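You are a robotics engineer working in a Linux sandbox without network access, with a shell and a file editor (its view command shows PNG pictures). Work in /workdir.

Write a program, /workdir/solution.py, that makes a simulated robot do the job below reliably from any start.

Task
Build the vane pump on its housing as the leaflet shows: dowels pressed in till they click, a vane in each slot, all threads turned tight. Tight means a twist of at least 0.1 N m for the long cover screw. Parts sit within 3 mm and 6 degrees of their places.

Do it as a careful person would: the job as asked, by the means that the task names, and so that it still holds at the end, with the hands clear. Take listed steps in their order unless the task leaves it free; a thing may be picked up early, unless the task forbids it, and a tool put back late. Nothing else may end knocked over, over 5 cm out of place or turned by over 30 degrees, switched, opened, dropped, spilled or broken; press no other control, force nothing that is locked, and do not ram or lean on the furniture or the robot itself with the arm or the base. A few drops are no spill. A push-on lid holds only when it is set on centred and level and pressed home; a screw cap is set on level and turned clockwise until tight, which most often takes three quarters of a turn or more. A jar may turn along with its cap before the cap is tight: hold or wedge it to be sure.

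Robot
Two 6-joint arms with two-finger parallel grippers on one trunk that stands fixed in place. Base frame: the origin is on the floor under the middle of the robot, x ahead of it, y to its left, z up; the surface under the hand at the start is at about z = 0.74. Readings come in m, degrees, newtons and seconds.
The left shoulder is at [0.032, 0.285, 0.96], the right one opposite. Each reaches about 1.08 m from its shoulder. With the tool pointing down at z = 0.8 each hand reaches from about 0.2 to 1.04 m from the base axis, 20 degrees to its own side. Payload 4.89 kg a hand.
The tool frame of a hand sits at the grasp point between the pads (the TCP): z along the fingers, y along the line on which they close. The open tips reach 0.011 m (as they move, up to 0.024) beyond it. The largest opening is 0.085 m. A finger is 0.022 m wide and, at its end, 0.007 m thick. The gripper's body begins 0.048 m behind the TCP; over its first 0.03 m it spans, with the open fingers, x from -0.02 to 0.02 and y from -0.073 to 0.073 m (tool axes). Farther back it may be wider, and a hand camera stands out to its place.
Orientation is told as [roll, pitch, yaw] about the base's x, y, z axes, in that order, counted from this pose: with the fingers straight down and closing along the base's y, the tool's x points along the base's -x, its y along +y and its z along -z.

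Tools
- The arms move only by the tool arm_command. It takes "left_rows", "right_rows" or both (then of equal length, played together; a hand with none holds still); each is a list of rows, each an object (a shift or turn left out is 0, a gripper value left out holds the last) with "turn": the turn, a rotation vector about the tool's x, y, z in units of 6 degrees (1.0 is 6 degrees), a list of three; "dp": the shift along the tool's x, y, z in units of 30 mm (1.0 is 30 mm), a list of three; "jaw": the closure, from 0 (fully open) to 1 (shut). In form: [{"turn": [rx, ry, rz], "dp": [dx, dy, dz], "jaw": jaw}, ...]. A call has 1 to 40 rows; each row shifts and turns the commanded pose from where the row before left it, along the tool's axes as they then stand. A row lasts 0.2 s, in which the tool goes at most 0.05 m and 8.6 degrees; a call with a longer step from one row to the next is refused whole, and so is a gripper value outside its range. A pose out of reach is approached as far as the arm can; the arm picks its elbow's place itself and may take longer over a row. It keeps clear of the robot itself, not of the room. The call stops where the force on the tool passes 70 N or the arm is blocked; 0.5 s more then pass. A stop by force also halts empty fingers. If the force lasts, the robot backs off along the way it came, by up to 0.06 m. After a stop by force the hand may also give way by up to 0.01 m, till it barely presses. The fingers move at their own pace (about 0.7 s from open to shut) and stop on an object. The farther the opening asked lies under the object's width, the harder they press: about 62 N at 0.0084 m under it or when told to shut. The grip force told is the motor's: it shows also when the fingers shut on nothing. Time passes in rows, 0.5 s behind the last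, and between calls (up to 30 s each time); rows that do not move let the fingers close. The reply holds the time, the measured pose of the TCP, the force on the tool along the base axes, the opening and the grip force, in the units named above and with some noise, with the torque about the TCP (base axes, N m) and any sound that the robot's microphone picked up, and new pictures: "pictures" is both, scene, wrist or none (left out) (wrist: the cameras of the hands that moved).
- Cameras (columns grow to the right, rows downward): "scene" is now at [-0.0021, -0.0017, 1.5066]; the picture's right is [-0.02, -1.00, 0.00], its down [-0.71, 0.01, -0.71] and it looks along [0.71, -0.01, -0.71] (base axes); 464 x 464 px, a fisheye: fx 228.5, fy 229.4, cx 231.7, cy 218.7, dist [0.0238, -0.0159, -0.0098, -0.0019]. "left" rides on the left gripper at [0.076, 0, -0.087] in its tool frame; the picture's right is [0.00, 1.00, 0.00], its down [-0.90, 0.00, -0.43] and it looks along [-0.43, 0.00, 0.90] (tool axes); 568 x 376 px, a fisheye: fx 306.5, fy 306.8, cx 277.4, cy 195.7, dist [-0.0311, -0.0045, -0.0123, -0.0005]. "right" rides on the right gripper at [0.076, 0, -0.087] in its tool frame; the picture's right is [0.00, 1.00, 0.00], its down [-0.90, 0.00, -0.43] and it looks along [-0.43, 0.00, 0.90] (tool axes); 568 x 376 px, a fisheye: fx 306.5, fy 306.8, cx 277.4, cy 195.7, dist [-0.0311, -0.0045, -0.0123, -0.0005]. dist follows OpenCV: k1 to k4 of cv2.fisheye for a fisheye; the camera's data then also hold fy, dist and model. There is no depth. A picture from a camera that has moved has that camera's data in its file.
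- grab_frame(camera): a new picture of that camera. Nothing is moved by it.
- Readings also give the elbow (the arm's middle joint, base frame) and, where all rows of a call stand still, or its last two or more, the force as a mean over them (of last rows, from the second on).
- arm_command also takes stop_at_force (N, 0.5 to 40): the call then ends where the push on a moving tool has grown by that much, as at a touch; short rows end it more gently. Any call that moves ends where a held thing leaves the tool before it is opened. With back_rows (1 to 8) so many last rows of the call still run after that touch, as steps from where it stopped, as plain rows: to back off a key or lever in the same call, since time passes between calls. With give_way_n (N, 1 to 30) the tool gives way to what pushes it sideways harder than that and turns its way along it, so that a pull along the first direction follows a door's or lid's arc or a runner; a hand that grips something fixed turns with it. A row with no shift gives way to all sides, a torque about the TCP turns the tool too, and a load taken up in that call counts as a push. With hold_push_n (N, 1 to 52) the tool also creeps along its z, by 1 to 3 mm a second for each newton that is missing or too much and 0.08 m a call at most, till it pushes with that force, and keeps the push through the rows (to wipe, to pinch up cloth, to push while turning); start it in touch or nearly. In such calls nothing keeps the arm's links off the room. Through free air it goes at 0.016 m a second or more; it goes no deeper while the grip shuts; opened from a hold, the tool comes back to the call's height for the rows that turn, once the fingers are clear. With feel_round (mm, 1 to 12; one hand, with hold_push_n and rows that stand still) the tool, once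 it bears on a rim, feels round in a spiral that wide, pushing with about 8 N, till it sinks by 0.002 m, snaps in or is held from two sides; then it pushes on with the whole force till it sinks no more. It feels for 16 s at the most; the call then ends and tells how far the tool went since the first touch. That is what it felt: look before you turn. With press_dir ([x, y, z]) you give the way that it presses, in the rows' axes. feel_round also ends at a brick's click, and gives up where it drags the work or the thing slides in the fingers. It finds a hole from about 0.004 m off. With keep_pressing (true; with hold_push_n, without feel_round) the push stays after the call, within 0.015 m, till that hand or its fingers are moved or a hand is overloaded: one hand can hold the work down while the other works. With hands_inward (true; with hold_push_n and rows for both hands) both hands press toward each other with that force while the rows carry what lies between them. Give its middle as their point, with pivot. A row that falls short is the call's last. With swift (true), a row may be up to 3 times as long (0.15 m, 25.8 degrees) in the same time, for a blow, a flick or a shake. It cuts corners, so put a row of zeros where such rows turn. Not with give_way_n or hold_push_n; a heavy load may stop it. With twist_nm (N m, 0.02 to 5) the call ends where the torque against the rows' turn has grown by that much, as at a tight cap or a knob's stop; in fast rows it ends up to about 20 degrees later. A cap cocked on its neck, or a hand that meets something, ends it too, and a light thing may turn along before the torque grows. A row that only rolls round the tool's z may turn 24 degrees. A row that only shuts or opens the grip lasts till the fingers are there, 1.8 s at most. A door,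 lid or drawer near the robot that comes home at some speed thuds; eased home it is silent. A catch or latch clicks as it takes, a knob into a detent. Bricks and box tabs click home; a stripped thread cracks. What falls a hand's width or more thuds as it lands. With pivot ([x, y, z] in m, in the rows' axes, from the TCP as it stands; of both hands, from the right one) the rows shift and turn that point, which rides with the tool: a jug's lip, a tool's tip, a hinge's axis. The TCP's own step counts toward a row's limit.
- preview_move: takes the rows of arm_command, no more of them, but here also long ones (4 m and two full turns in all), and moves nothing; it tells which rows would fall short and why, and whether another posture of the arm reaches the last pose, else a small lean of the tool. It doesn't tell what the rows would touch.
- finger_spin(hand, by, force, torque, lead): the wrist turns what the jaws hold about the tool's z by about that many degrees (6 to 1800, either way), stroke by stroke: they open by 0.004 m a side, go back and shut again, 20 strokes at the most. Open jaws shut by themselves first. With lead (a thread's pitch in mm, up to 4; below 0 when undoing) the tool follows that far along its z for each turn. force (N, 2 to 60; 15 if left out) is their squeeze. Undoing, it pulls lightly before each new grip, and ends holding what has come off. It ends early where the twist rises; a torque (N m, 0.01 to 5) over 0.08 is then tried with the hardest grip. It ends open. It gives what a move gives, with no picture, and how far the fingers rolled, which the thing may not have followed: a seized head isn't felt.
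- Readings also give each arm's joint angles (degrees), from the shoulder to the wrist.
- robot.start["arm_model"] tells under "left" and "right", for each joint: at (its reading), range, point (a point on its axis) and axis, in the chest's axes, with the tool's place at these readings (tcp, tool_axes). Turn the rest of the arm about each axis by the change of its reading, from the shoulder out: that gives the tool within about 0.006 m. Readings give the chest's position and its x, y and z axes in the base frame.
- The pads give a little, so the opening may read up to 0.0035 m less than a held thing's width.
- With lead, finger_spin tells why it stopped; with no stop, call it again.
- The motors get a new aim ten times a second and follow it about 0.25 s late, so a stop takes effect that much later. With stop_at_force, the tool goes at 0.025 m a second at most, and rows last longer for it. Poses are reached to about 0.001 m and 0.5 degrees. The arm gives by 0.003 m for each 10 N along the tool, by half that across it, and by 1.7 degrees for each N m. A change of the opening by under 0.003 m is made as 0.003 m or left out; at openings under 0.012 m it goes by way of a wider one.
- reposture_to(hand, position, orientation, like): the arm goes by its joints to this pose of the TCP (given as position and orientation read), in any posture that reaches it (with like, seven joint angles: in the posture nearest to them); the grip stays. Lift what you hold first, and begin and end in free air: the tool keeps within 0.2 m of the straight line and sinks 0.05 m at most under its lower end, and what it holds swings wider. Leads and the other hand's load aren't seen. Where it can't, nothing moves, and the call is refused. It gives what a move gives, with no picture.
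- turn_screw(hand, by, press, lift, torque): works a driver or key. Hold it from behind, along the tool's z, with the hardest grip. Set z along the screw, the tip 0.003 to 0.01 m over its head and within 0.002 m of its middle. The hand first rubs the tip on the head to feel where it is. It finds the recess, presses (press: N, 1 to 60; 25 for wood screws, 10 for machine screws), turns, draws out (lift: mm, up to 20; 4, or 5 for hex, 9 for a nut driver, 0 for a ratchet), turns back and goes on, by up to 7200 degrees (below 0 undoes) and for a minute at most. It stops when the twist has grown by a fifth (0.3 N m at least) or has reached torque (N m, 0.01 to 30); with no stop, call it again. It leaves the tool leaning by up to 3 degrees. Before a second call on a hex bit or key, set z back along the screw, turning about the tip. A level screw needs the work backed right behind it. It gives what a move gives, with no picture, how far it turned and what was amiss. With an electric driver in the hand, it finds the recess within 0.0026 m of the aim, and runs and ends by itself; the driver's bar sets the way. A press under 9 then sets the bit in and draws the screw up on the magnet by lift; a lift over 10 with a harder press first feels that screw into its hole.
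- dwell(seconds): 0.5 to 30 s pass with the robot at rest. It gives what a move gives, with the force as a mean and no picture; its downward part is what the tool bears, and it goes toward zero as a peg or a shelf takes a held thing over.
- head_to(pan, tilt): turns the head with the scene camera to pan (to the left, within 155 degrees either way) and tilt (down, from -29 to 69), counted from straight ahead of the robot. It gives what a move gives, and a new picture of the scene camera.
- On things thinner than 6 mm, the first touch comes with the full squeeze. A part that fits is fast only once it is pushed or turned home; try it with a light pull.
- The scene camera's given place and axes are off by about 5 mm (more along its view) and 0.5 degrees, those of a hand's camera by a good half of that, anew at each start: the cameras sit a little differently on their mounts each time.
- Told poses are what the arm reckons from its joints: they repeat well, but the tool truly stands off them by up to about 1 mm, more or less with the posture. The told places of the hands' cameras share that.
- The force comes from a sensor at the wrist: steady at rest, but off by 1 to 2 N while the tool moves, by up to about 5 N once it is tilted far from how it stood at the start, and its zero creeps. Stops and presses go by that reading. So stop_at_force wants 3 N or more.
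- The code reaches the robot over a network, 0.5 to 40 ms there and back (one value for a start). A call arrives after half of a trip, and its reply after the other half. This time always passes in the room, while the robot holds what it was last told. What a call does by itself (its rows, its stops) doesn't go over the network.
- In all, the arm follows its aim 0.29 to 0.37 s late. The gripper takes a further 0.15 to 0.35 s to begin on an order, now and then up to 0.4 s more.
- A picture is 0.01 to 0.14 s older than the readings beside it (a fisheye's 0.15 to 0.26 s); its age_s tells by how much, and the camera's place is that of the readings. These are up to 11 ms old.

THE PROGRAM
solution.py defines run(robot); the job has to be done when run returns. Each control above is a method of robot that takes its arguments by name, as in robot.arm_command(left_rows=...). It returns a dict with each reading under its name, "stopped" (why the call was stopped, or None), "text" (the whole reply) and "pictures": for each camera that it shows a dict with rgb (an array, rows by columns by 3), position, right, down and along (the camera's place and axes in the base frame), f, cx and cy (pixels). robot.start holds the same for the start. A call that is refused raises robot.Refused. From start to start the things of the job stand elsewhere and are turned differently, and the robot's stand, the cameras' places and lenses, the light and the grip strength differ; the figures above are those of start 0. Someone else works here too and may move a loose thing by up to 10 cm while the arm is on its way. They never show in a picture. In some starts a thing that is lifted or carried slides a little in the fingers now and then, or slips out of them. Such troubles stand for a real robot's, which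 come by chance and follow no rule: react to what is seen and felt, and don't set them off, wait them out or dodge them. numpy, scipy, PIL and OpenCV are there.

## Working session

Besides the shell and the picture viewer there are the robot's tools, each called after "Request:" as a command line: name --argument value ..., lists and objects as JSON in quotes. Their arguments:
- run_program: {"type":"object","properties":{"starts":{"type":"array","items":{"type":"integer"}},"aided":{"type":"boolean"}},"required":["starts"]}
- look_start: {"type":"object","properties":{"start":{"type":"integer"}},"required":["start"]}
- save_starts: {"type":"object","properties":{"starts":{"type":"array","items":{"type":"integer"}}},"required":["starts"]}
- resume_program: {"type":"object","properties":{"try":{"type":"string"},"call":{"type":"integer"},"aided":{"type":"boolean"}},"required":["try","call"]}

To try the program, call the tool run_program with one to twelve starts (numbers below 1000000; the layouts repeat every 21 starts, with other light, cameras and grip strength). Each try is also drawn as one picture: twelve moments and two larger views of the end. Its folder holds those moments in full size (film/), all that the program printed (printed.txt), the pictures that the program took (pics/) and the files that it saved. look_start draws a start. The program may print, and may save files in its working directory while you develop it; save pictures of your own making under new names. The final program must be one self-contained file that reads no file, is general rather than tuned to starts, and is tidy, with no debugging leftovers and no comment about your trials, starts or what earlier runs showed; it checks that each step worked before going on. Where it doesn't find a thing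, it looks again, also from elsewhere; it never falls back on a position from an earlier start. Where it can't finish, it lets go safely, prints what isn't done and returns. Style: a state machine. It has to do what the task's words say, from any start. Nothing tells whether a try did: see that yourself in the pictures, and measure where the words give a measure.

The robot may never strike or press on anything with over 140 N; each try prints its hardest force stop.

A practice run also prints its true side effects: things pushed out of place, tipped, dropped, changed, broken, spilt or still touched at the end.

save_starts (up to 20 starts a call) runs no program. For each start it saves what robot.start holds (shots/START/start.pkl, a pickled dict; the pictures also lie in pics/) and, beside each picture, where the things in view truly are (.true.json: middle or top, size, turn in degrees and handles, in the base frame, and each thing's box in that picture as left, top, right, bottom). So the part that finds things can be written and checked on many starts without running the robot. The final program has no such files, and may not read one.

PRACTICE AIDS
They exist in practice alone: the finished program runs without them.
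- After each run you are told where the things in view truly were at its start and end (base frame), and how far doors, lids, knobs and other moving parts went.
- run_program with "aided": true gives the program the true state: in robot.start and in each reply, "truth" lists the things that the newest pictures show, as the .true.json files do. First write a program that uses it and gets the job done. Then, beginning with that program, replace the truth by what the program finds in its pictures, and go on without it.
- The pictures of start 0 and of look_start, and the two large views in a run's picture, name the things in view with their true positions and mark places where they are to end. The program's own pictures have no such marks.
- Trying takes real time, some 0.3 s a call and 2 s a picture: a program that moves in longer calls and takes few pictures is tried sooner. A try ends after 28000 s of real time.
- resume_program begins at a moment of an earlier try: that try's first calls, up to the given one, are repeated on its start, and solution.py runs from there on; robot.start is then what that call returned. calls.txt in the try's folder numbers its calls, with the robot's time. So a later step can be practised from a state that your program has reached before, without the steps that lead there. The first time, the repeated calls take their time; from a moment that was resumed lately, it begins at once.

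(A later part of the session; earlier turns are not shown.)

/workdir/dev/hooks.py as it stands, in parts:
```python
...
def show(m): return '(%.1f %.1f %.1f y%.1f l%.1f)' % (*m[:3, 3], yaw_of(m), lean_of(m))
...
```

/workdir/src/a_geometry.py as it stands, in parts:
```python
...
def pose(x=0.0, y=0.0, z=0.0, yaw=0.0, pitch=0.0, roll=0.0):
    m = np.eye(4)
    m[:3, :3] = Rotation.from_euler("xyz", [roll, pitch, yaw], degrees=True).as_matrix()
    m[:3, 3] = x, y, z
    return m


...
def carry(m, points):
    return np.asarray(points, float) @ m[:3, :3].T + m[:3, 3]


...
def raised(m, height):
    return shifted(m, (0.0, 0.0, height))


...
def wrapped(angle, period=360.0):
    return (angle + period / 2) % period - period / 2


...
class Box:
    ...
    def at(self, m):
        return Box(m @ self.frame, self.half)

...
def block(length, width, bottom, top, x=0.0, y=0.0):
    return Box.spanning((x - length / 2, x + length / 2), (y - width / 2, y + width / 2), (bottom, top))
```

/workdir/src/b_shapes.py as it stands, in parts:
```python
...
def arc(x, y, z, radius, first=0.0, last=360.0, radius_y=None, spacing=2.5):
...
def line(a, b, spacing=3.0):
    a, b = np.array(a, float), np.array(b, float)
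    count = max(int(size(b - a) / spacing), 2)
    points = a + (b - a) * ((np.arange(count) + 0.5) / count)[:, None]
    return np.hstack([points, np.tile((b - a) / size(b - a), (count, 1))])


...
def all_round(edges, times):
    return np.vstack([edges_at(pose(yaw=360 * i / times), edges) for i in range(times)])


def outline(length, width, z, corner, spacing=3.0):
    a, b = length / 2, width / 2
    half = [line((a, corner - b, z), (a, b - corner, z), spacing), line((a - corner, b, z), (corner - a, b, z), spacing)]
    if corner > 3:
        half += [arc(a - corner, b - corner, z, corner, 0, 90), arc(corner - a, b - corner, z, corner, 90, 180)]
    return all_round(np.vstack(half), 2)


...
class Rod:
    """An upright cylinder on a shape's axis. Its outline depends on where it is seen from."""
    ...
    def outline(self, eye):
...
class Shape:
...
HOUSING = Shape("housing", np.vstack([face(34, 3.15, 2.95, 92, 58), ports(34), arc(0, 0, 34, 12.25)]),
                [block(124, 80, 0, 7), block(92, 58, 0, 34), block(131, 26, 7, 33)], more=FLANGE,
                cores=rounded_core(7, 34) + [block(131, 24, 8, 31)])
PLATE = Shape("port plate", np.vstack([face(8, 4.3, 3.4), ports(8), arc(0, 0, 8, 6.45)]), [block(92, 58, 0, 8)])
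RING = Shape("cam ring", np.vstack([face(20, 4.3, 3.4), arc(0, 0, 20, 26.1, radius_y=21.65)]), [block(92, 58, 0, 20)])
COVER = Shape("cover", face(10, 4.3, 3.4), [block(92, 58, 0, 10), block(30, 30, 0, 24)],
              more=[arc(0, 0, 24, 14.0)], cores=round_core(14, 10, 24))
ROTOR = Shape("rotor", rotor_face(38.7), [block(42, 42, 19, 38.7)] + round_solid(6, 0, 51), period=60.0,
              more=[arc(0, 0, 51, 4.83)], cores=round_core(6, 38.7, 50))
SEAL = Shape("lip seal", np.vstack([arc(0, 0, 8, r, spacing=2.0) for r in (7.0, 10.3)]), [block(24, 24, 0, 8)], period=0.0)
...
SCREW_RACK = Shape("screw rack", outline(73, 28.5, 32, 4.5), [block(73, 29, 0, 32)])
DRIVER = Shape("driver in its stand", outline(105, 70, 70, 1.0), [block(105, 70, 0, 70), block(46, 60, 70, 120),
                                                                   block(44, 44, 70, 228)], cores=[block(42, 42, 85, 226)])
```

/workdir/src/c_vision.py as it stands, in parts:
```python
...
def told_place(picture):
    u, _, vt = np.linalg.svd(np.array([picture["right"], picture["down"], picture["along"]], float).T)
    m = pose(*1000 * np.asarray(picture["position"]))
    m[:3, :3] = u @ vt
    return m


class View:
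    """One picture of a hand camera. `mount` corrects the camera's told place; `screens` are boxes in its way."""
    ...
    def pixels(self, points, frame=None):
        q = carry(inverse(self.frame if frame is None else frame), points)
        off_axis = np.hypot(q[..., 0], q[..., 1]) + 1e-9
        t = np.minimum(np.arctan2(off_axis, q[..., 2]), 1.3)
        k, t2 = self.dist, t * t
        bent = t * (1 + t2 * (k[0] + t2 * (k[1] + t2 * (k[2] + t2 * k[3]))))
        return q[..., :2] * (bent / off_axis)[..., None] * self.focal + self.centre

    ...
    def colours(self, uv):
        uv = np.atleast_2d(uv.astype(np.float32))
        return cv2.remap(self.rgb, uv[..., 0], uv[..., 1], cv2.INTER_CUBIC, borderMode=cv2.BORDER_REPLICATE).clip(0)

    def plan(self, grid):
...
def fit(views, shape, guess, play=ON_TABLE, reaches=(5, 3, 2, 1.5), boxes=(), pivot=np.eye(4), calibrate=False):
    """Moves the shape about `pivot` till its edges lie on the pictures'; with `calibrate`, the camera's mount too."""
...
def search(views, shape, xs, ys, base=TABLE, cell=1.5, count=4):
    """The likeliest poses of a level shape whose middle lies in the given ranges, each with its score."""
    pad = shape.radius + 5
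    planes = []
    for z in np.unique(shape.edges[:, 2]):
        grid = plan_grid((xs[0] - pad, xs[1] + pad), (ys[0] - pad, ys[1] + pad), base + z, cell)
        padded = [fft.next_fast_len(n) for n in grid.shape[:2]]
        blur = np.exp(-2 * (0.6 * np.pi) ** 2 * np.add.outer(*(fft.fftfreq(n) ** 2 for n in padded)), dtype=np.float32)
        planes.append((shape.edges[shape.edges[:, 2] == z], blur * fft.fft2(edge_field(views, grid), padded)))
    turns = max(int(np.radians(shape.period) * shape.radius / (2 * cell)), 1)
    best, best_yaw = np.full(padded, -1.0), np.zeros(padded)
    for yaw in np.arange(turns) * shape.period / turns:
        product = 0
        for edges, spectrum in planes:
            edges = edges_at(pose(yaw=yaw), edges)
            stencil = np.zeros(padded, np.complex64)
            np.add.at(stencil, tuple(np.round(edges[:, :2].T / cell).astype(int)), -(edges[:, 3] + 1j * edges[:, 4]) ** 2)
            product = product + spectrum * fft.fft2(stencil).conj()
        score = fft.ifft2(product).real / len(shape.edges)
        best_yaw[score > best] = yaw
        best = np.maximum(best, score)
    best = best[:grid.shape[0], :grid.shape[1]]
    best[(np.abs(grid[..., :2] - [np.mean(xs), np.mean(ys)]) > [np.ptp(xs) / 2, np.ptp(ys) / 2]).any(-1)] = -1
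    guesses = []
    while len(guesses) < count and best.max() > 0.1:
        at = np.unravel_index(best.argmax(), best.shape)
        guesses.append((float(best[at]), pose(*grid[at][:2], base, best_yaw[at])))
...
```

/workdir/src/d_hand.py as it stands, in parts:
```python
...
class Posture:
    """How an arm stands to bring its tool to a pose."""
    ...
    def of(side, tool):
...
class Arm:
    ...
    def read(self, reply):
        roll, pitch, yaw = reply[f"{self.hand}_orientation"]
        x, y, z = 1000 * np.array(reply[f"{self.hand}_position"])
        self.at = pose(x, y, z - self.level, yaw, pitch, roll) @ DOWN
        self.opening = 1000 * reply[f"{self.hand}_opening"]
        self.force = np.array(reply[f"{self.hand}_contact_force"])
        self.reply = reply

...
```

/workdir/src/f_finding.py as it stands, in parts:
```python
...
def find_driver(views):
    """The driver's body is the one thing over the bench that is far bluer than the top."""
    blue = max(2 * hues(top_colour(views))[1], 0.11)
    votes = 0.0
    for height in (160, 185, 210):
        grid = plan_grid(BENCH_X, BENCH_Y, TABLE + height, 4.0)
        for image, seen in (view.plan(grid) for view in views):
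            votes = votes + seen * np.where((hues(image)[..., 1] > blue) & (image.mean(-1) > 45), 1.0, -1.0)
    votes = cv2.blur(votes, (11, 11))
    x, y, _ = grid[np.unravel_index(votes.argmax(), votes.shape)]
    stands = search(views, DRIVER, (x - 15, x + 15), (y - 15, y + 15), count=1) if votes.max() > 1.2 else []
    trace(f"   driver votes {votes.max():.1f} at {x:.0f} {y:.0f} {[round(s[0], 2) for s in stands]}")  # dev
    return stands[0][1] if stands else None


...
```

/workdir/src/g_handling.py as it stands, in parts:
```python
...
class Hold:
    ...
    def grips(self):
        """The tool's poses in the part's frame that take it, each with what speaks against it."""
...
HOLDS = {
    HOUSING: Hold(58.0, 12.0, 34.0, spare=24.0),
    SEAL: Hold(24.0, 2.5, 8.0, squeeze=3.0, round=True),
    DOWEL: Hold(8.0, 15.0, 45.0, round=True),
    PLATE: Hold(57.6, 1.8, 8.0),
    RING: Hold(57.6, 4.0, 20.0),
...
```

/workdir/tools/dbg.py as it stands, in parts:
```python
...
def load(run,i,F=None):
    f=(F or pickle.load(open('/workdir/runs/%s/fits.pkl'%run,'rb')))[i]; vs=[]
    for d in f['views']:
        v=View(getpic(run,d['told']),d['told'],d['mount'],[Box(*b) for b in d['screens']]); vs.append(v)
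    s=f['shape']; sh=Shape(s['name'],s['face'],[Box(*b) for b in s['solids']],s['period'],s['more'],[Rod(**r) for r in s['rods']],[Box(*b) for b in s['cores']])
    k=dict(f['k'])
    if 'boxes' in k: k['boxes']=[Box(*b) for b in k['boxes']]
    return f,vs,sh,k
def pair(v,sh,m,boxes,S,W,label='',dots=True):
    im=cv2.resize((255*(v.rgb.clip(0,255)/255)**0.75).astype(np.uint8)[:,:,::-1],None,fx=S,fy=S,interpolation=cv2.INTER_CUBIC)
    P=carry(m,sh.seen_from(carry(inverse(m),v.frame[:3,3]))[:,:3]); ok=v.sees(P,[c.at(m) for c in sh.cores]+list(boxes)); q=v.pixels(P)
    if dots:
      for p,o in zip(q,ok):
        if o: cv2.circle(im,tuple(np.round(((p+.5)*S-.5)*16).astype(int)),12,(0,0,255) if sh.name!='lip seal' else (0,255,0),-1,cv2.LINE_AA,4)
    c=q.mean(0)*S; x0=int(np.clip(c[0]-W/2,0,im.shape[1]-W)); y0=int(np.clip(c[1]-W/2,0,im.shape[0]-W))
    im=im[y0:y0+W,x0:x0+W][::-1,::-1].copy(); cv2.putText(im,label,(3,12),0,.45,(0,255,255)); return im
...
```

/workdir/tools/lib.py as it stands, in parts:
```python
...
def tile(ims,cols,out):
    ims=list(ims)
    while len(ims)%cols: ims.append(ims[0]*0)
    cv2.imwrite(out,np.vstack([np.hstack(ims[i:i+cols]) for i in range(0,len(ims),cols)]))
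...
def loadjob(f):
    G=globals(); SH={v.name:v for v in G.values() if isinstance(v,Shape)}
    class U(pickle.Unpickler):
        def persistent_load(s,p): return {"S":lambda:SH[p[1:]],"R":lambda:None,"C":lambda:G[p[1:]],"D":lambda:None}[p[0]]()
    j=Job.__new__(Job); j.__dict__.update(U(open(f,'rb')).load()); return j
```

Request:
resume_program --try "026_start1" --call 389 --aided true

```text
start 1: the program ran to its end; ended at 789 s after 38 calls; force stops 0; side effects: none; picture: runs/030_start1/film.png
truly, at the start (base frame, m): vane pump housing middle [0.714, 0.054, 0.757], turned 23.0 degrees; lip seal middle [0.947, 0.214, 0.744], turned -56.0 degrees; bronze port plate middle [0.783, 0.338, 0.744], turned 126.0 degrees; cam ring middle [0.931, 0.05, 0.75], turned -85.0 degrees; slotted rotor middle [0.822, 0.218, 0.765], turned 171.0 degrees; carbon vane middle [0.84, -0.13, 0.754], turned 0.0 degrees; carbon vane middle [0.84, -0.17, 0.754], turned 0.0 degrees; carbon vane middle [0.84, -0.21, 0.754], turned 0.0 degrees; carbon vane middle [0.88, -0.13, 0.754], turned 0.0 degrees; carbon vane middle [0.88, -0.17, 0.754], turned 0.0 degrees; carbon vane middle [0.88, -0.21, 0.754], turned 0.0 degrees; vane pump cover middle [0.747, -0.272, 0.752], turned -33.0 degrees; stepped dowel middle [0.87, 0.308, 0.776], turned -90.0 degrees; stepped dowel middle [0.87, 0.274, 0.776], turned -90.0 degrees; long cover screw middle [0.87, -0.28, 0.768], turned -90.0 degrees; long cover screw middle [0.87, -0.32, 0.768], turned -90.0 degrees
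truly, at the end (base frame, m): vane pump housing middle [0.715, 0.054, 0.757], turned 23.0 degrees; bronze port plate middle [0.715, 0.054, 0.778], turned -157.0 degrees; cam ring middle [0.715, 0.054, 0.792], turned 23.0 degrees; vane pump cover middle [0.715, 0.054, 0.814], turned 23.0 degrees; long cover screw middle [0.747, 0.072, 0.792], turned -90.0 degrees; long cover screw middle [0.682, 0.036, 0.792], turned -70.0 degrees; electric cross screwdriver middle [0.85, -0.421, 0.899], turned 0.0 degrees; way bar (green end pushed in: it drives in; red: o middle [0.85, -0.426, 0.848], slid to 0.005 (shut -0.005, open 0.005); vanes carton middle [1.225, -0.46, 0.78], turned -84.0 degrees
truly, parts that move: way bar (green end pushed in: it drives in; red: o slides from -5 (shut) to 5 (open) mm: 5 at the start, 5 to 5 on the way, 5 at the end; electric cross screwdriver shaft turns from 0 (shut) to 360 (open) degrees: 0 at the start, -4487.2 to 0 on the way, -4487.2 at the end
68.0, 0), ([682.0, 36.0, 798.0], -52.0, 0)] [([749.0, 73.0, 1010.0], 0.0, 0), ([749.0, 73.0, 906.0], None, None)]
at 408 (746.5 71.1 1031.3 y-0.0 l0.3) 42.0 [ 1.   0.1 -2.7] [([747.0, 72.0, 798.0], -68.0, 0), ([682.0, 36.0, 798.0], -52.0, 0)] [([747.0, 72.0, 982.0], 0.0, 1), ([747.0, 73.0, 878.0], None, None)]
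['time: 738.4', 'right_position: [0.7463, 0.0737, 1.0151]', 'right_orientation: [-0.9, -0.1, 0.9]', 'right_contact_force: [-0.1, -0.2, -5.5]', 'right_wrist_torque: [0.0, 0.01, 0.11]', 'right_opening: 0.042', 'right_gripper_force: 56.1', 'heard: click', 'stops so far: 1, the hardest at 70 N', 'turned: 0.0', 'stopped: the twist has grown']
done 410 (746.3 73.7 1016.0 y0.9 l0.9) 42.0 [-0.1 -0.2 -5.5] [([747.0, 72.0, 792.0], -90.0, 0), ([682.0, 36.0, 798.0], -52.0, 0)] [([747.0, 73.0, 966.0], 1.0, 0), ([747.0, 72.0, 863.0], None, None)]
high 413 (681.0 35.2 1061.6 y0.2 l0.1) 42.0 [-0.2  0.5 -3.7] [([747.0, 72.0, 792.0], -90.0, 0), ([682.0, 36.0, 798.0], -52.0, 0)] [([681.0, 36.0, 1012.0], 0.0, 0), ([682.0, 36.0, 908.0], None, None)]
at 415 (681.5 35.4 1031.3 y0.2 l0.1) 42.0 [-0.6  0.6 -2.8] [([747.0, 72.0, 792.0], -90.0, 0), ([682.0, 36.0, 798.0], -52.0, 0)] [([682.0, 36.0, 982.0], 0.0, 0), ([682.0, 37.0, 878.0], None, None)]
['time: 774.2', 'right_position: [0.6813, 0.0351, 1.0151]', 'right_orientation: [-0.2, -0.2, 1.4]', 'right_contact_force: [-0.4, 0.2, -5.4]', 'right_wrist_torque: [-0.01, -0.07, 0.08]', 'right_opening: 0.042', 'right_gripper_force: 55.9', 'heard: click', 'stops so far: 1, the hardest at 70 N', 'turned: 0.0', 'stopped: the twist has grown']
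done 417 (681.3 35.1 1016.0 y1.4 l0.3) 42.0 [-0.4  0.2 -5.4] [([747.0, 72.0, 792.0], -90.0, 0), ([682.0, 36.0, 792.0], -70.0, 0)] [([682.0, 35.0, 966.0], 1.0, 0), ([682.0, 36.0, 863.0], None, None)]
back 420 (850.1 -420.2 1034.1 y0.4 l0.3) 42.0 [-0.3  2.1 -3.4] [([747.0, 72.0, 792.0], -90.0, 0), ([682.0, 36.0, 792.0], -70.0, 0)] [([851.0, -420.0, 985.0], 0.0, 0), ([851.0, -421.0, 881.0], None, None)]
back2 422 (849.8 -421.3 1020.7 y-0.2 l0.2) 42.0 [ 0.1  0.6 -2.6] [([747.0, 72.0, 792.0], -90.0, 0), ([682.0, 36.0, 792.0], -70.0, 0)] [([850.0, -421.0, 971.0], 0.0, 0), ([850.0, -420.0, 867.0], None, None)]
in 424 (849.8 -421.5 948.7 y-0.1 l0.2) 42.0 [-1.3  0.1  2.6] [([747.0, 72.0, 792.0], -90.0, 0)] [([850.0, -421.0, 899.0], 0.0, 1)]
left 427 (850.0 -420.9 1015.6 y-0.1 l0.2) 64.3 [-0.4  0.8 -0.8] [([747.0, 72.0, 792.0], -90.0, 0), ([682.0, 36.0, 792.0], -70.0, 0)] [([850.0, -421.0, 899.0], 0.0, 1)]
```

```bash
cut -c1-200 /workdir/runs/030_start1/log.txt | tail -20
```

```text
 389 == exp  t=0 cpu=1
 398    settle 4 miss 0.67 [ 0.6   0.2   0.01  0.1   0.1  -0.1 ]
 407    settle 1 miss 0.79 [ 0.18 -0.3  -0.19 -0.3  -0.    0.  ]
 409       [turn_screw] the twist has grown heard: click | turned: 0.0
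 414    settle 0 miss 0.34 [ 0.21  0.31 -0.19 -0.   -0.1  -0.2 ]
 416       [turn_screw] the twist has grown heard: click | turned: 0.0
 421    settle 0 miss 0.32 [ 0.15 -0.52 -0.09 -0.21 -0.11  0.21]
 427 == done  t=789 cpu=1
```

```bash
cd /workdir; head -8 runs/030_start1/printed.txt | cut -c1-330; ls runs/030_start1/pics | grep png | tail -16 | tr '\n' ' '; python - <<'EOF'
import cv2,glob,numpy as np
fs=sorted(glob.glob('/workdir/runs/030_start1/pics/*right.png'))[-14:]
sel=[fs[i] for i in (0,1,3,5,6,11)]
print(sel)
ims=[cv2.imread(f)[::-1,::-1] for f in sel]
cv2.imwrite('/workdir/view/a.png',np.vstack([np.hstack(ims[i:i+2]) for i in (0,2,4)]))
EOF
```

```text
over 392 (848.8 -421.0 1059.4 y0.1 l0.1) 64.0 [-0.4  1.  -0.9] [([747.0, 72.0, 798.0], -68.0, 0), ([682.0, 36.0, 798.0], -52.0, 0)] [([850.0, -421.0, 899.0], 0.0, 0)]
near 394 (849.1 -420.9 1004.3 y0.1 l0.1) 64.0 [-0.3  0.8  0.5] [([747.0, 72.0, 798.0], -68.0, 0)] [([850.0, -421.0, 899.0], 0.0, 0)]
grip 401 (849.7 -420.9 948.6 y0.0 l0.1) 42.0 [0.  0.  0.2] [([747.0, 72.0, 798.0], -68.0, 0)] [([850.0, -421.0, 899.0], 0.0, 0)]
up 403 (849.5 -421.1 1033.5 y0.0 l0.1) 42.0 [ 0.   1.1 -3.8] [([747.0, 72.0, 798.0], -68.0, 0), ([682.0, 36.0, 798.0], -52.0, 0)] [([850.0, -421.0, 984.0], 0.0, 0), ([850.0, -420.0, 880.0], None, None)]
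high 405 (748.7 72.7 1059.8 y0.0 l0.2) 42.0 [-0.2  0.8 -3.4] [([747.0, 72.0, 798.0], -68.0, 0), ([682.0, 36.0, 798.0], -52.0, 0)] [([749.0, 73.0, 1010.0], 0.0, 0), ([749.0, 73.0, 906.0], None, None)]
at 408 (746.5 71.1 1031.3 y-0.0 l0.3) 42.0 [ 1.   0.1 -2.7] [([747.0, 72.0, 798.0], -68.0, 0), ([682.0, 36.0, 798.0], -52.0, 0)] [([747.0, 72.0, 982.0], 0.0, 1), ([747.0, 73.0, 878.0], None, None)]
['time: 738.4', 'right_position: [0.7463, 0.0737, 1.0151]', 'right_orientation: [-0.9, -0.1, 0.9]', 'right_contact_force: [-0.1, -0.2, -5.5]', 'right_wrist_torque: [0.0, 0.01, 0.11]', 'right_opening: 0.042', 'right_gripper_force: 56.1', 'heard: click', 'stops so far: 1, the hardest at 70 N', 'turned: 0.0', 'stopped: the twist ha
done 410 (746.3 73.7 1016.0 y0.9 l0.9) 42.0 [-0.1 -0.2 -5.5] [([747.0, 72.0, 792.0], -90.0, 0), ([682.0, 36.0, 798.0], -52.0, 0)] [([747.0, 73.0, 966.0], 1.0, 0), ([747.0, 72.0, 863.0], None, None)]
439_right.png 441_right.png 448_right.png 450_right.png 452_right.png 455_right.png 458_right.png 461_right.png 463_right.png 465_right.png 469_right.png 471_right.png 473_right.png 476_right.png ['/workdir/runs/030_start1/pics/439_right.png', '/workdir/runs/030_start1/pics/441_right.png', '/workdir/runs/030_start1/pics/450_right.png', '/workdir/runs/030_start1/pics/455_right.png', '/workdir/runs/030_start1/pics/458_right.png', '/workdir/runs/030_start1/pics/471_right.png']
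```

View /workdir/view/a.png

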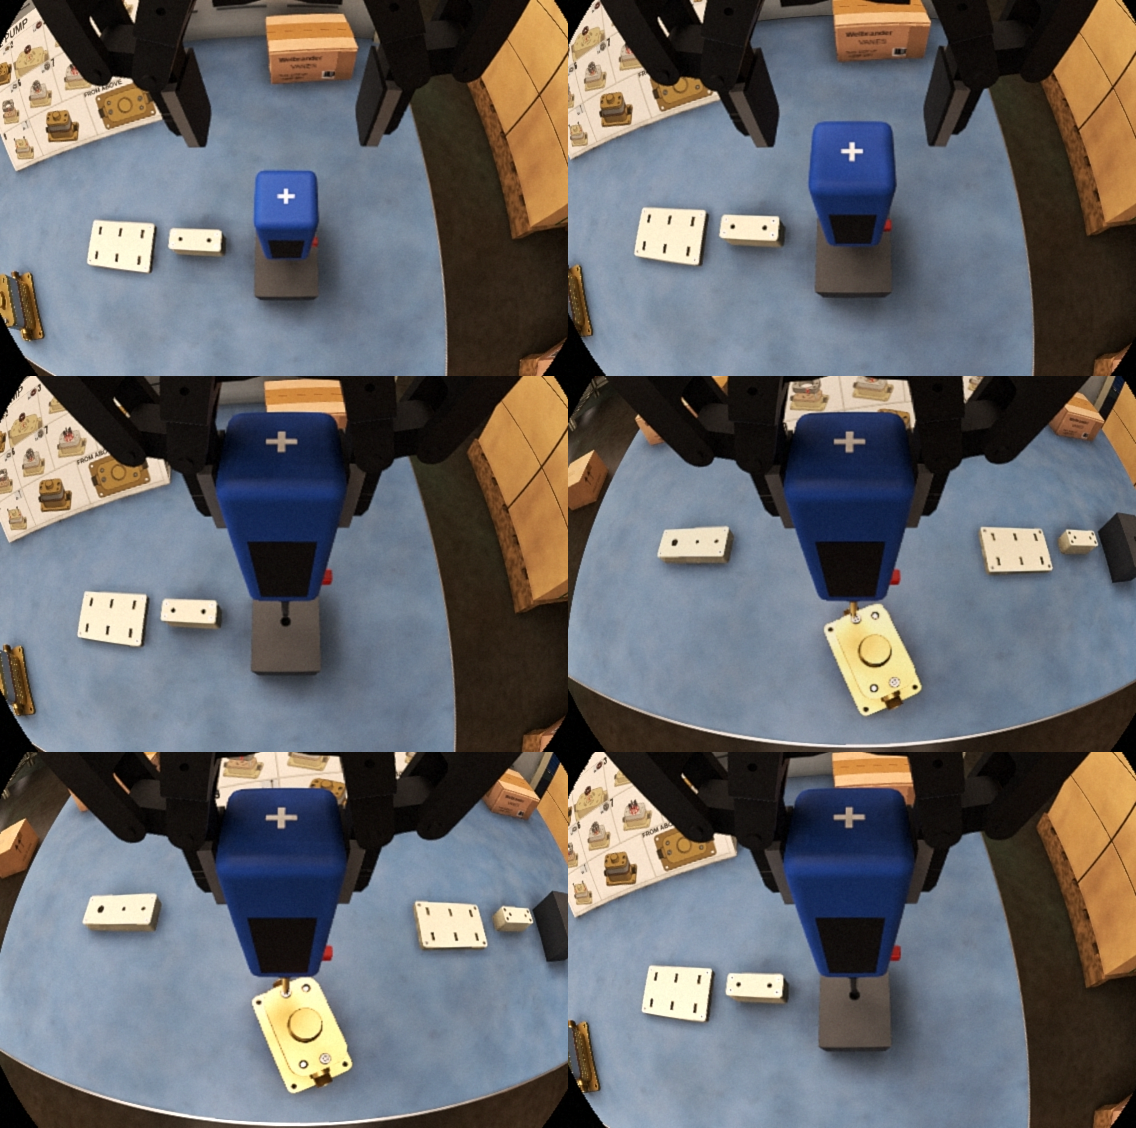

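```bash
cd /workdir/tools; cat > t12.py <<'EOF'
from lib import *
import json
j=loadjob('../runs/026_start1/snap_0389_done.pkl'); arm=j.arms[1]
print(arm.mount,arm.level)
def V(n):
    p=json.load(open('../runs/030_start1/pics/%d_right.json'%n)); p['rgb']=cv2.imread('../runs/030_start1/pics/%d_right.png'%n)[:,:,::-1].copy()
    m=told_place(p); m[2,3]-=arm.level
    return View(p,m,arm.mount,[])
def rect(v,o,a,b,n,S):
    u=(np.arange(n*S)+.5)/S-n/2
    g=np.array(o)+u[None,:,None]*np.array(a)+u[:,None,None]*np.array(b)
    im=v.colours(v.pixels(g)); im=(255*(im.clip(0,255)/255)**.6).astype(np.uint8)[:,:,::-1].copy()
    for k in range(-n//2//10*10,n//2+1,10):
        c=int((k+n/2)*S); im[c:c+1,::4]=(0,255,255); im[::4,c:c+1]=(0,255,255)
    return cv2.resize(im,(380,380))
if __name__=='__main__':
  ims=[rect(V(441),(850,-421.2,966),(0,-1,0),(-1,0,0),50,8),rect(V(450),(850,-421.2,966+85),(0,-1,0),(-1,0,0),50,8),
     rect(V(450),(829,-421,746+85+130),(0,-1,0),(0,0,-1),100,4),rect(V(450),(850,-420,746+85+10),(0,-1,0),(0,0,-1),50,8),
     rect(V(450),(850,-420,810),(0,-1,0),(-1,0,0),120,3),rect(V(469),(850,-420,810),(0,-1,0),(-1,0,0),40,9)]
  tile(ims,3,'../view/a.png')
EOF
python t12.py
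```

```text
[-2.10788099  1.84026137  0.93486565 -0.28054489 -0.1162646   0.3627419 ] -0.9341666605572527
```

View /workdir/view/a.png

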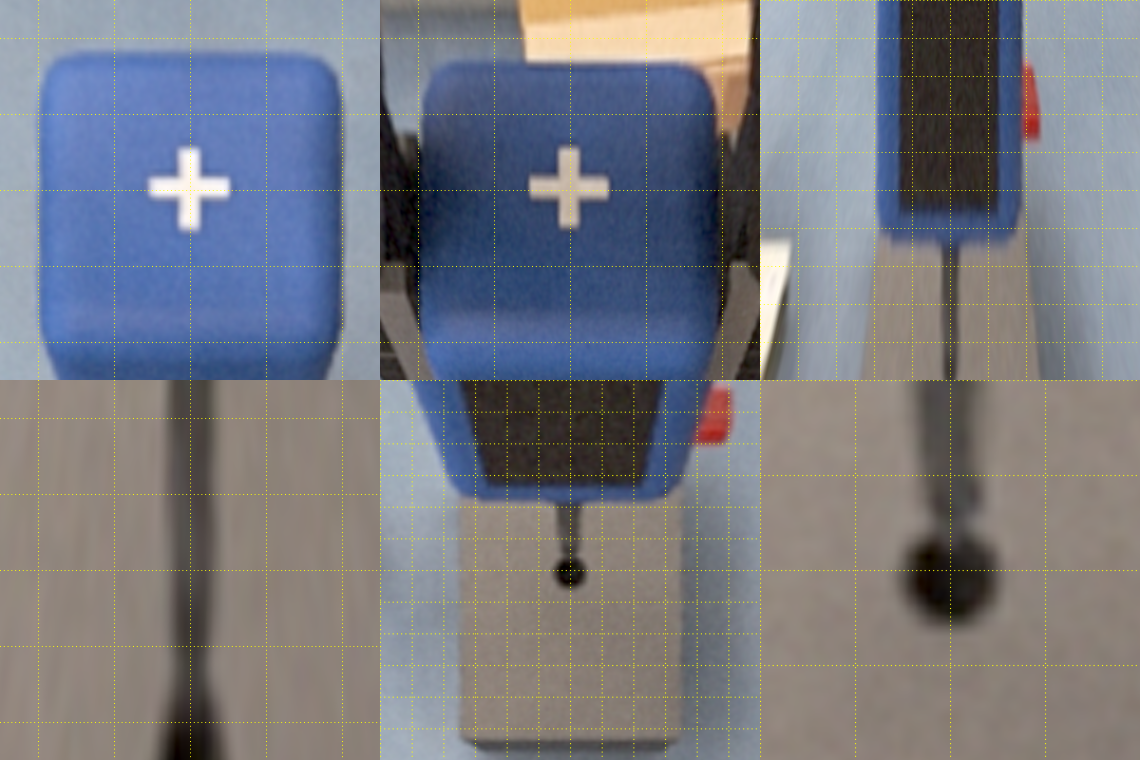

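```bash
cd /workdir/tools; cat truth.py | head -40; cat > t13.py <<'EOF'
from lib import *
import json
NAMES={'vane pump housing':HOUSING,'lip seal':SEAL,'bronze port plate':PLATE,'cam ring':RING,'slotted rotor':ROTOR,'vane pump cover':COVER}
def layout(n):
    T={}
    for f in glob.glob('../shots/%d/pics/*.true.json'%n):
        for t in json.load(open(f))['things']: T.setdefault(t['name'],{})[tuple(t['centre'])]=t
    return T
if __name__=='__main__':
  for n in range(20):
    T=layout(n); s=''
    for nm,sh in NAMES.items():
        if nm not in T: s+=' %s ?'%sh.name; continue
        t=list(T[nm].values())[0]; m=pose(t['centre'][0]*1000,t['centre'][1]*1000,740,t['yaw'])
        best=min([c for side in(1,-1) for g,c in HOLDS[sh].grips() if c<60 and Posture.of(side,m@g).possible and Posture.of(side,raised(m@g,60)).possible] or [99])
        s+=' %s(%d,%d,%d)%s'%(sh.name.split()[-1][:4],m[0,3],m[1,3],wrapped(t['yaw'],180),'*%d'%best if best else '')
    l=[t for k in T if 'leaflet' in k for t in T[k].values()]
    print(n,s,[(t['centre'][:2],t['yaw']) for t in l])
  print(l)
EOF
python t13.py
```

```text
import json,pickle
def truth(s):
    al={}
    for c in ['scene','left','right']:
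        t=json.load(open(f'/workdir/shots/{s}/pics/000_{c}.true.json'))
        for x in t['things']:
            al[(x['name'],tuple(x.get('centre',x.get('top',[0]))))]=x
    return list(al.values())
0  hous(760,-256,22) seal(979,449,-17)*6 plat(737,361,73) ring(747,-10,-33) roto(715,138,-82) cove(838,147,53) []
1  hous(714,54,23) seal(947,214,-56)*6 plat(783,338,-54) ring(931,50,-85)*18 roto(822,218,-9) cove(747,-272,-33) []
2  hous(736,171,51) seal(932,435,-51) plat(749,419,-26) ring(910,226,51) roto(805,308,17) cove(683,-135,-85) []
3  hous(809,35,-55) seal(947,83,-56)*10 plat(942,229,-85) ring(675,291,22) roto(710,170,32) cove(685,-141,-23) []
4  hous(705,167,-22) seal(652,-41,88) plat(758,298,-30) ring(923,87,-30)*6 roto(883,280,-61) cove(747,-2,7) []
5  hous(985,11,83)*99 seal(1085,277,23)*34 plat(805,267,-17) ring(852,24,-77) roto(755,6,-5) cove(772,-160,87) []
6  hous(847,-48,14) seal(719,-13,59) plat(896,134,-75) ring(743,234,82) roto(814,76,11) cove(822,-321,2) []
7  hous(905,-55,-57)*18 seal(910,71,-67)*6 plat(802,309,-63) ring(788,94,-26) roto(960,145,39)*10 cove(749,-280,36) []
8  hous(742,-148,-7) seal(724,215,83) plat(897,125,-67) ring(921,-40,58)*10 roto(743,150,85) cove(947,-184,63)*6 []
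9  hous(779,-58,-59) seal(773,107,23) plat(917,7,50)*14 ring(833,401,36) roto(1014,345,-19)*14 cove(779,-268,-79) []
10  hous(758,-33,12) seal(787,-132,-21) plat(936,2,32)*14 ring(941,126,80)*20 roto(805,276,27) cove(740,-296,-22) []
11  hous(731,-108,63) seal(792,333,39) plat(1008,376,-51)*14 ring(857,79,14) roto(673,81,-89) cove(697,-270,-5) []
12  hous(771,20,-24) seal(998,-31,-66)*26 plat(756,257,-59) ring(929,124,79)*18 roto(1006,27,88)*30 cove(761,-145,46) []
13  hous(867,86,19) seal(971,268,49)*6 plat(770,242,-76) ring(683,-36,62) roto(787,390,10) cove(747,-206,-32) []
14  hous(863,-22,89) seal(969,159,-50)*10 plat(758,85,4) ring(883,129,-88) roto(693,287,47) cove(681,-41,-48) []
15  hous(921,-104,18)*6 seal(732,-165,-74) plat(773,49,25) ring(764,210,-27) roto(926,30,84)*10 cove(991,-338,-66)*18 []
16  hous(754,236,6) seal(855,-48,58) plat(756,-101,2) ring(903,59,-90)*6 roto(1016,205,-18)*18 cove(763,-324,28) []
17  hous(736,-81,81) seal(892,9,-85)*6 plat(918,142,69) ring(705,281,52) roto(849,101,-51) cove(742,172,7) []
18  hous(862,65,42) seal(694,-126,-16) plat(756,305,-48) ring(950,273,-78) roto(1042,445,53)*18 cove(694,121,74) []
19  hous(720,-400,32) seal(873,21,-80) plat(733,85,9) ring(925,-91,18)*6 roto(721,270,4) cove(752,-45,-18) []
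[]
```

```bash
cd /workdir; cp -r src src_old1; python - <<'EOF'
p='src/b_shapes.py'; s=open(p).read()
a=s.index('DRIVER = Shape(')
s=s[:a]+'''STAND = Shape("driver's stand", np.vstack([outline(105, 70, 70, 1.0), arc(0, 0, 70, 5.0)]), [block(105, 70, 0, 70)])
CROSS = [line((1.5, y, 220), (5.25, y, 220), 1.0) for y in (-1.4, 1.4)] + [line((5.25, -1.4, 220), (5.25, 1.4, 220), 1.4)]
LABEL = ([line((-20.6, y, 125), (-20.6, y, 175), 4.0) for y in (-13, 13)]
         + [line((-20.6, -13, z), (-20.6, 13, z)) for z in (123.6, 176.8)])
DRIVER = Shape("driver", all_round(np.vstack(CROSS), 4),
               [block(42, 42, 86, 220), block(16, 60, 94, 110), block(16, 16, 64, 86), block(6, 6, 0, 64)], period=360.0,
               more=LABEL, rods=[Rod(3.0, 8.0, 40.0)], cores=[block(40, 40, 116, 217)])
'''
open(p,'w').write(s)

p='src/c_vision.py'; s=open(p).read()
s=s.replace('''    planes = []
    for z in np.unique(shape.edges[:, 2]):''','''    level, planes = shape.edges[shape.edges[:, 5] == 0], []
    for z in np.unique(level[:, 2]):''')
s=s.replace("planes.append((shape.edges[shape.edges[:, 2] == z],","planes.append((level[level[:, 2] == z],")
s=s.replace("fft.ifft2(product).real / len(shape.edges)","fft.ifft2(product).real / len(level)")
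open(p,'w').write(s)
EOF
cd tools; cat > t14.py <<'EOF'
from t12 import *
ims=[]
for n,m in ((439,pose(850,-420,746,0,0,.3)),(441,pose(850,-420,746,0,0,.3)),(450,pose(850,-420,831,0,0,.3)),(455,pose(747,73,829)),(463,pose(682,36,859))):
    v=V(n); r=fit([v],DRIVER,m,play=(3,3,3,1,1,3),reaches=(5,3,2,1.5),pivot=pose(0,0,200))
    print(n,show(r.pose),show(r.pose@pose(0,0,220)),r.support,r.seen)
    import dbg
    ims.append(dbg.pair(v,DRIVER,r.pose,(),1.6,380))
v=V(450); r=fit([v],STAND,pose(850,-420,740),boxes=[b.at(pose(850,-420,831)) for b in DRIVER.solids]); print(show(r.pose),r.support,r.seen)
ims.append(dbg.pair(v,STAND,r.pose,(),3,380))
v=V(439); r=fit([v],STAND,pose(850,-420,740),boxes=[b.at(pose(850,-420,746)) for b in DRIVER.solids]); print(show(r.pose),r.support,r.seen)
tile(ims,3,'../view/a.png')
EOF
python t14.py
```

```text
Traceback (most recent call last):
  File "/workdir/tools/t14.py", line 1, in <module>
    from t12 import *
  File "/workdir/tools/t12.py", line 3, in <module>
    j=loadjob('../runs/026_start1/snap_0389_done.pkl'); arm=j.arms[1]
  File "/workdir/tools/lib.py", line 32, in loadjob
    j=Job.__new__(Job); j.__dict__.update(U(open(f,'rb')).load()); return j
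                                          ~~~~~~~~~~~~~~~~~~~~^^
  File "/workdir/tools/lib.py", line 31, in persistent_load
    def persistent_load(s,p): return {"S":lambda:SH[p[1:]],"R":lambda:None,"C":lambda:G[p[1:]],"D":lambda:None}[p[0]]()
                                     ~~~~~~~~~~~~~~~~~~~~~~~~~~~~~~~~~~~~~~~~~~~~~~~~~~~~~~~~~~~~~~~~~~~~~~~~~~~~~~~~^^
  File "/workdir/tools/lib.py", line 31, in <lambda>
    def persistent_load(s,p): return {"S":lambda:SH[p[1:]],"R":lambda:None,"C":lambda:G[p[1:]],"D":lambda:None}[p[0]]()
                                                 ~~^^^^^^^
KeyError: 'driver in its stand'
```

```bash
cd /workdir/tools; sed -i 's/SH\[p\[1:\]\]/SH.get(p[1:],STAND)/' lib.py; python t14.py
```

```text
[-2.10788099  1.84026137  0.93486565 -0.28054489 -0.1162646   0.3627419 ] -0.9341666605572527
439 (848.5 -420.5 746.6 y0.3 l0.4) (849.6 -421.4 966.6 y0.3 l0.4) 0.7875 0.7692307692307693
441 (848.8 -420.4 746.8 y0.2 l0.3) (849.7 -421.1 966.8 y0.2 l0.3) 0.5918367346938775 0.9423076923076923
450 (848.9 -420.2 831.7 y-0.2 l0.3) (849.6 -421.1 1051.7 y-0.2 l0.3) 0.8942307692307693 1.0
455 (746.6 73.1 829.7 y0.9 l0.3) (746.8 72.1 1049.7 y0.9 l0.3) 0.49038461538461536 1.0
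463 (681.3 36.1 859.0 y0.3 l0.2) (681.5 35.5 1079.0 y0.3 l0.2) 0.3472222222222222 0.6923076923076923
(848.9 -420.0 740.0 y0.0 l0.0) 0.8961038961038961 0.616
(849.0 -419.9 740.0 y0.3 l0.0) 0.609375 0.512
```

View /workdir/view/a.png

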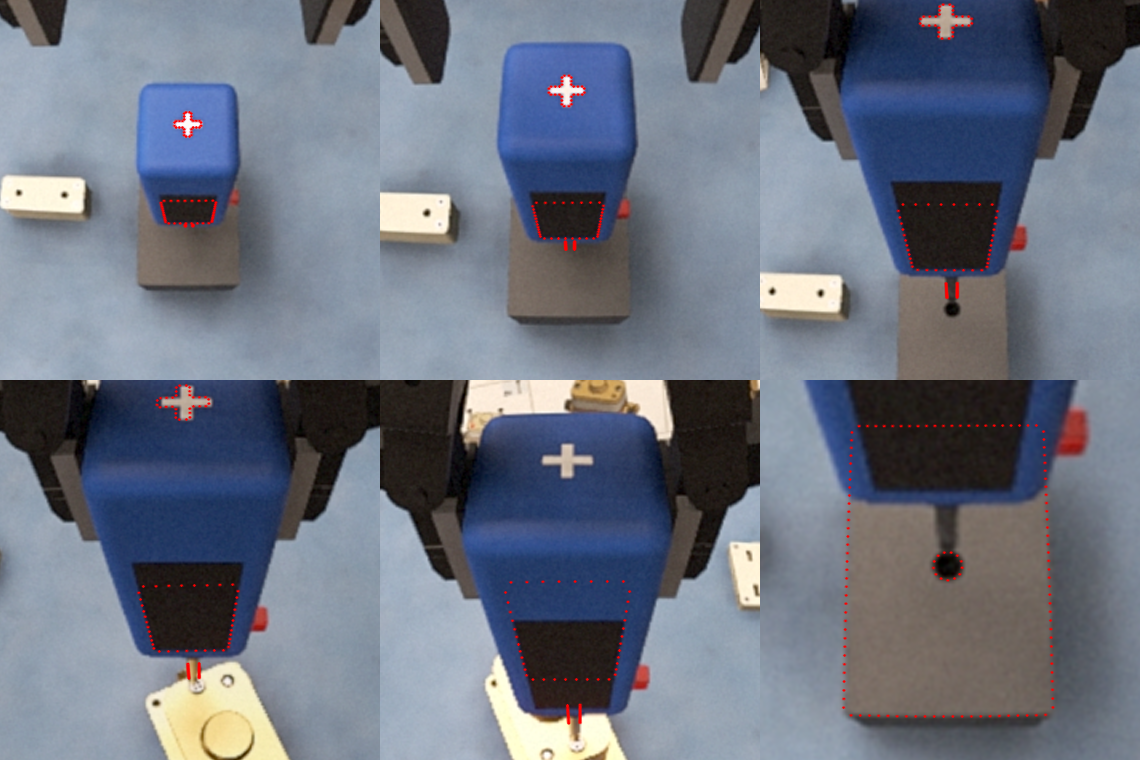

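```bash
cd /workdir/tools; cat > t15.py <<'EOF'
from t12 import *
for n,m in ((441,pose(849.3,-420.1,746,0,0,.3)),(450,pose(849.3,-420,831,0,0,.3))):
    v=V(n)
    zs=np.arange(110,205,1.0); P=carry(m,np.c_[np.full(len(zs),-20.6),0*zs,zs]); c=v.colours(v.pixels(P))[0][:,2]
    d=np.diff(c); print(n,zs[d.argmin()]+.5,zs[np.argmax(d)]+.5)
    ys=np.arange(-20,20,.25); P=carry(m,np.c_[np.full(len(ys),-20.6),ys,0*ys+170]); c=v.colours(v.pixels(P))[0][:,2]
    d=np.diff(c); print(ys[d[:60].argmin()]+.12,ys[80+d[80:145].argmax()]+.12)
EOF
python t15.py
```

```text
[-2.10788099  1.84026137  0.93486565 -0.28054489 -0.1162646   0.3627419 ] -0.9341666605572527Traceback (most recent call last):
  File "/workdir/tools/t15.py", line 5, in <module>
    d=np.diff(c); print(n,zs[d.argmin()]+.5,zs[np.argmax(d)]+.5)
                             ~~~~~~~~^^
ValueError: attempt to get argmin of an empty sequence
```

```bash
cd /workdir/tools; python - <<'EOF'
from t12 import *
v=V(441); print(cv2.__version__, v.colours(np.zeros((7,2))).shape, v.colours(np.zeros((1,2))).shape)
EOF
grep -n "colours(" ../src/*.py | cut -c1-170; head -c 1500 t9.py; ls ../runs/008_start0 | head -20
```

```text
[-2.10788099  1.84026137  0.93486565 -0.28054489 -0.1162646   0.3627419 ] -0.9341666605572527
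4.12.0 (7, 1, 3) (1, 1, 3)
../src/c_vision.py:46:    def colours(self, uv):
../src/c_vision.py:54:        return self.colours(self.pixels(grid)), seen > 0
../src/c_vision.py:64:        profile = sum(self.colours(across + side * along[:, None]) for side in (-0.7, 0.0, 0.7)) / 3
../src/f_finding.py:40:        bare = np.array([is_top(view.colours(view.pixels(points))[0], top) for view in views]) & seen
../src/f_finding.py:89:    values = np.concatenate([view.colours(view.pixels(points))[0][view.sees(points)].mean(-1) for view in views])
from dbg import *
ims=[]
S=Shape('lip seal',np.vstack([arc(0,0,8,r,spacing=2.0) for r in (7.0,10.3)]),[block(24,24,0,8)],period=0)
for R in ('023_start0','023_start3'):
  F=pickle.load(open('/workdir/runs/%s/fits.pkl'%R,'rb'))
  for i in (34,36,37):
      f,vs,sh,k=load(R,i,F); v=vs[0]
      m=fit(vs,S,f['guess'],**k)
      print(R,i,np.round(step_between(f['guess'],m.pose),2),round(m.support,2))
      ims.append(pair(v,S,m.pose,(),5,360,'%d'%i))
tile(ims,3,'/workdir/view/a.png')
calls.txt
film
film.png
pics
printed.txt
solution.py
sv0.pkl
sv1.pkl
sv2.pkl
sv3.pkl
sv4.pkl
sv5.pkl
sv6.pkl
sv7.pkl
```

```bash
cd /workdir; python - <<'EOF'
p='src/c_vision.py'; s=open(p).read()
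s=s.replace('''        uv = np.atleast_2d(uv.astype(np.float32))
        return cv2.remap(self.rgb, uv[..., 0], uv[..., 1], cv2.INTER_CUBIC, borderMode=cv2.BORDER_REPLICATE).clip(0)
''','''        table = uv.astype(np.float32).reshape(len(uv), -1, 2)
        colours = cv2.remap(self.rgb, table, None, cv2.INTER_CUBIC, borderMode=cv2.BORDER_REPLICATE)
        return colours.reshape(*uv.shape[:-1], 3).clip(0)
''')
open(p,'w').write(s)
p='src/f_finding.py'; s=open(p).read()
s=s.replace("view.colours(view.pixels(points))[0]","view.colours(view.pixels(points))")
s=s.replace("search(views, DRIVER,","search(views, STAND,")
open(p,'w').write(s)
EOF
cd tools; sed -i 's/)\[0\]\[:,2\]/)[:,2]/' t15.py; python t15.py; grep -l recognise *.py; cat $(grep -l recognise *.py | tail -1) | head -40
```

```text
[-2.10788099  1.84026137  0.93486565 -0.28054489 -0.1162646   0.3627419 ] -0.9341666605572527
441 125.5 190.5
-13.13 12.87
450 125.5 190.5
-19.13 13.12
t7.py
import lib
from lib import *
from t2 import truths
for s in map(int,sys.argv[1:]):
    vs=[loadview('/workdir/runs/008_start%d/sv%d.pkl'%(s,i)) for i in range(8)]
    T=truths(vs); L=[]; lib.trace=L.append
    t0=time.time(); F=recognise([vs[:4],vs[4:]],LOOSE+RACKS)
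    D=find_driver(vs); print("   ",L.pop(),"err",np.round(D[:2,3]-T["screw rack"][:2,3]-(-20,-120)),yaw_of(D))
    print(s,'%.0fs'%(time.time()-t0),'err',[int(apart(m,T[sh.name])) for sh,m in F.items()],' '.join(l.split(':')[1].replace(' of ','').replace('0.','.') for l in L))
    b=Bench(); b.things=[Thing(sh,m) for sh,m in F.items()]; b.chart([vs[:4],vs[4:]])
    im=np.dstack([b.top>0,b.room==0,b.room==0]).astype(np.uint8)*200; cv2.imwrite('/tmp/chart%d.png'%s,im[::-1,::-1])
```

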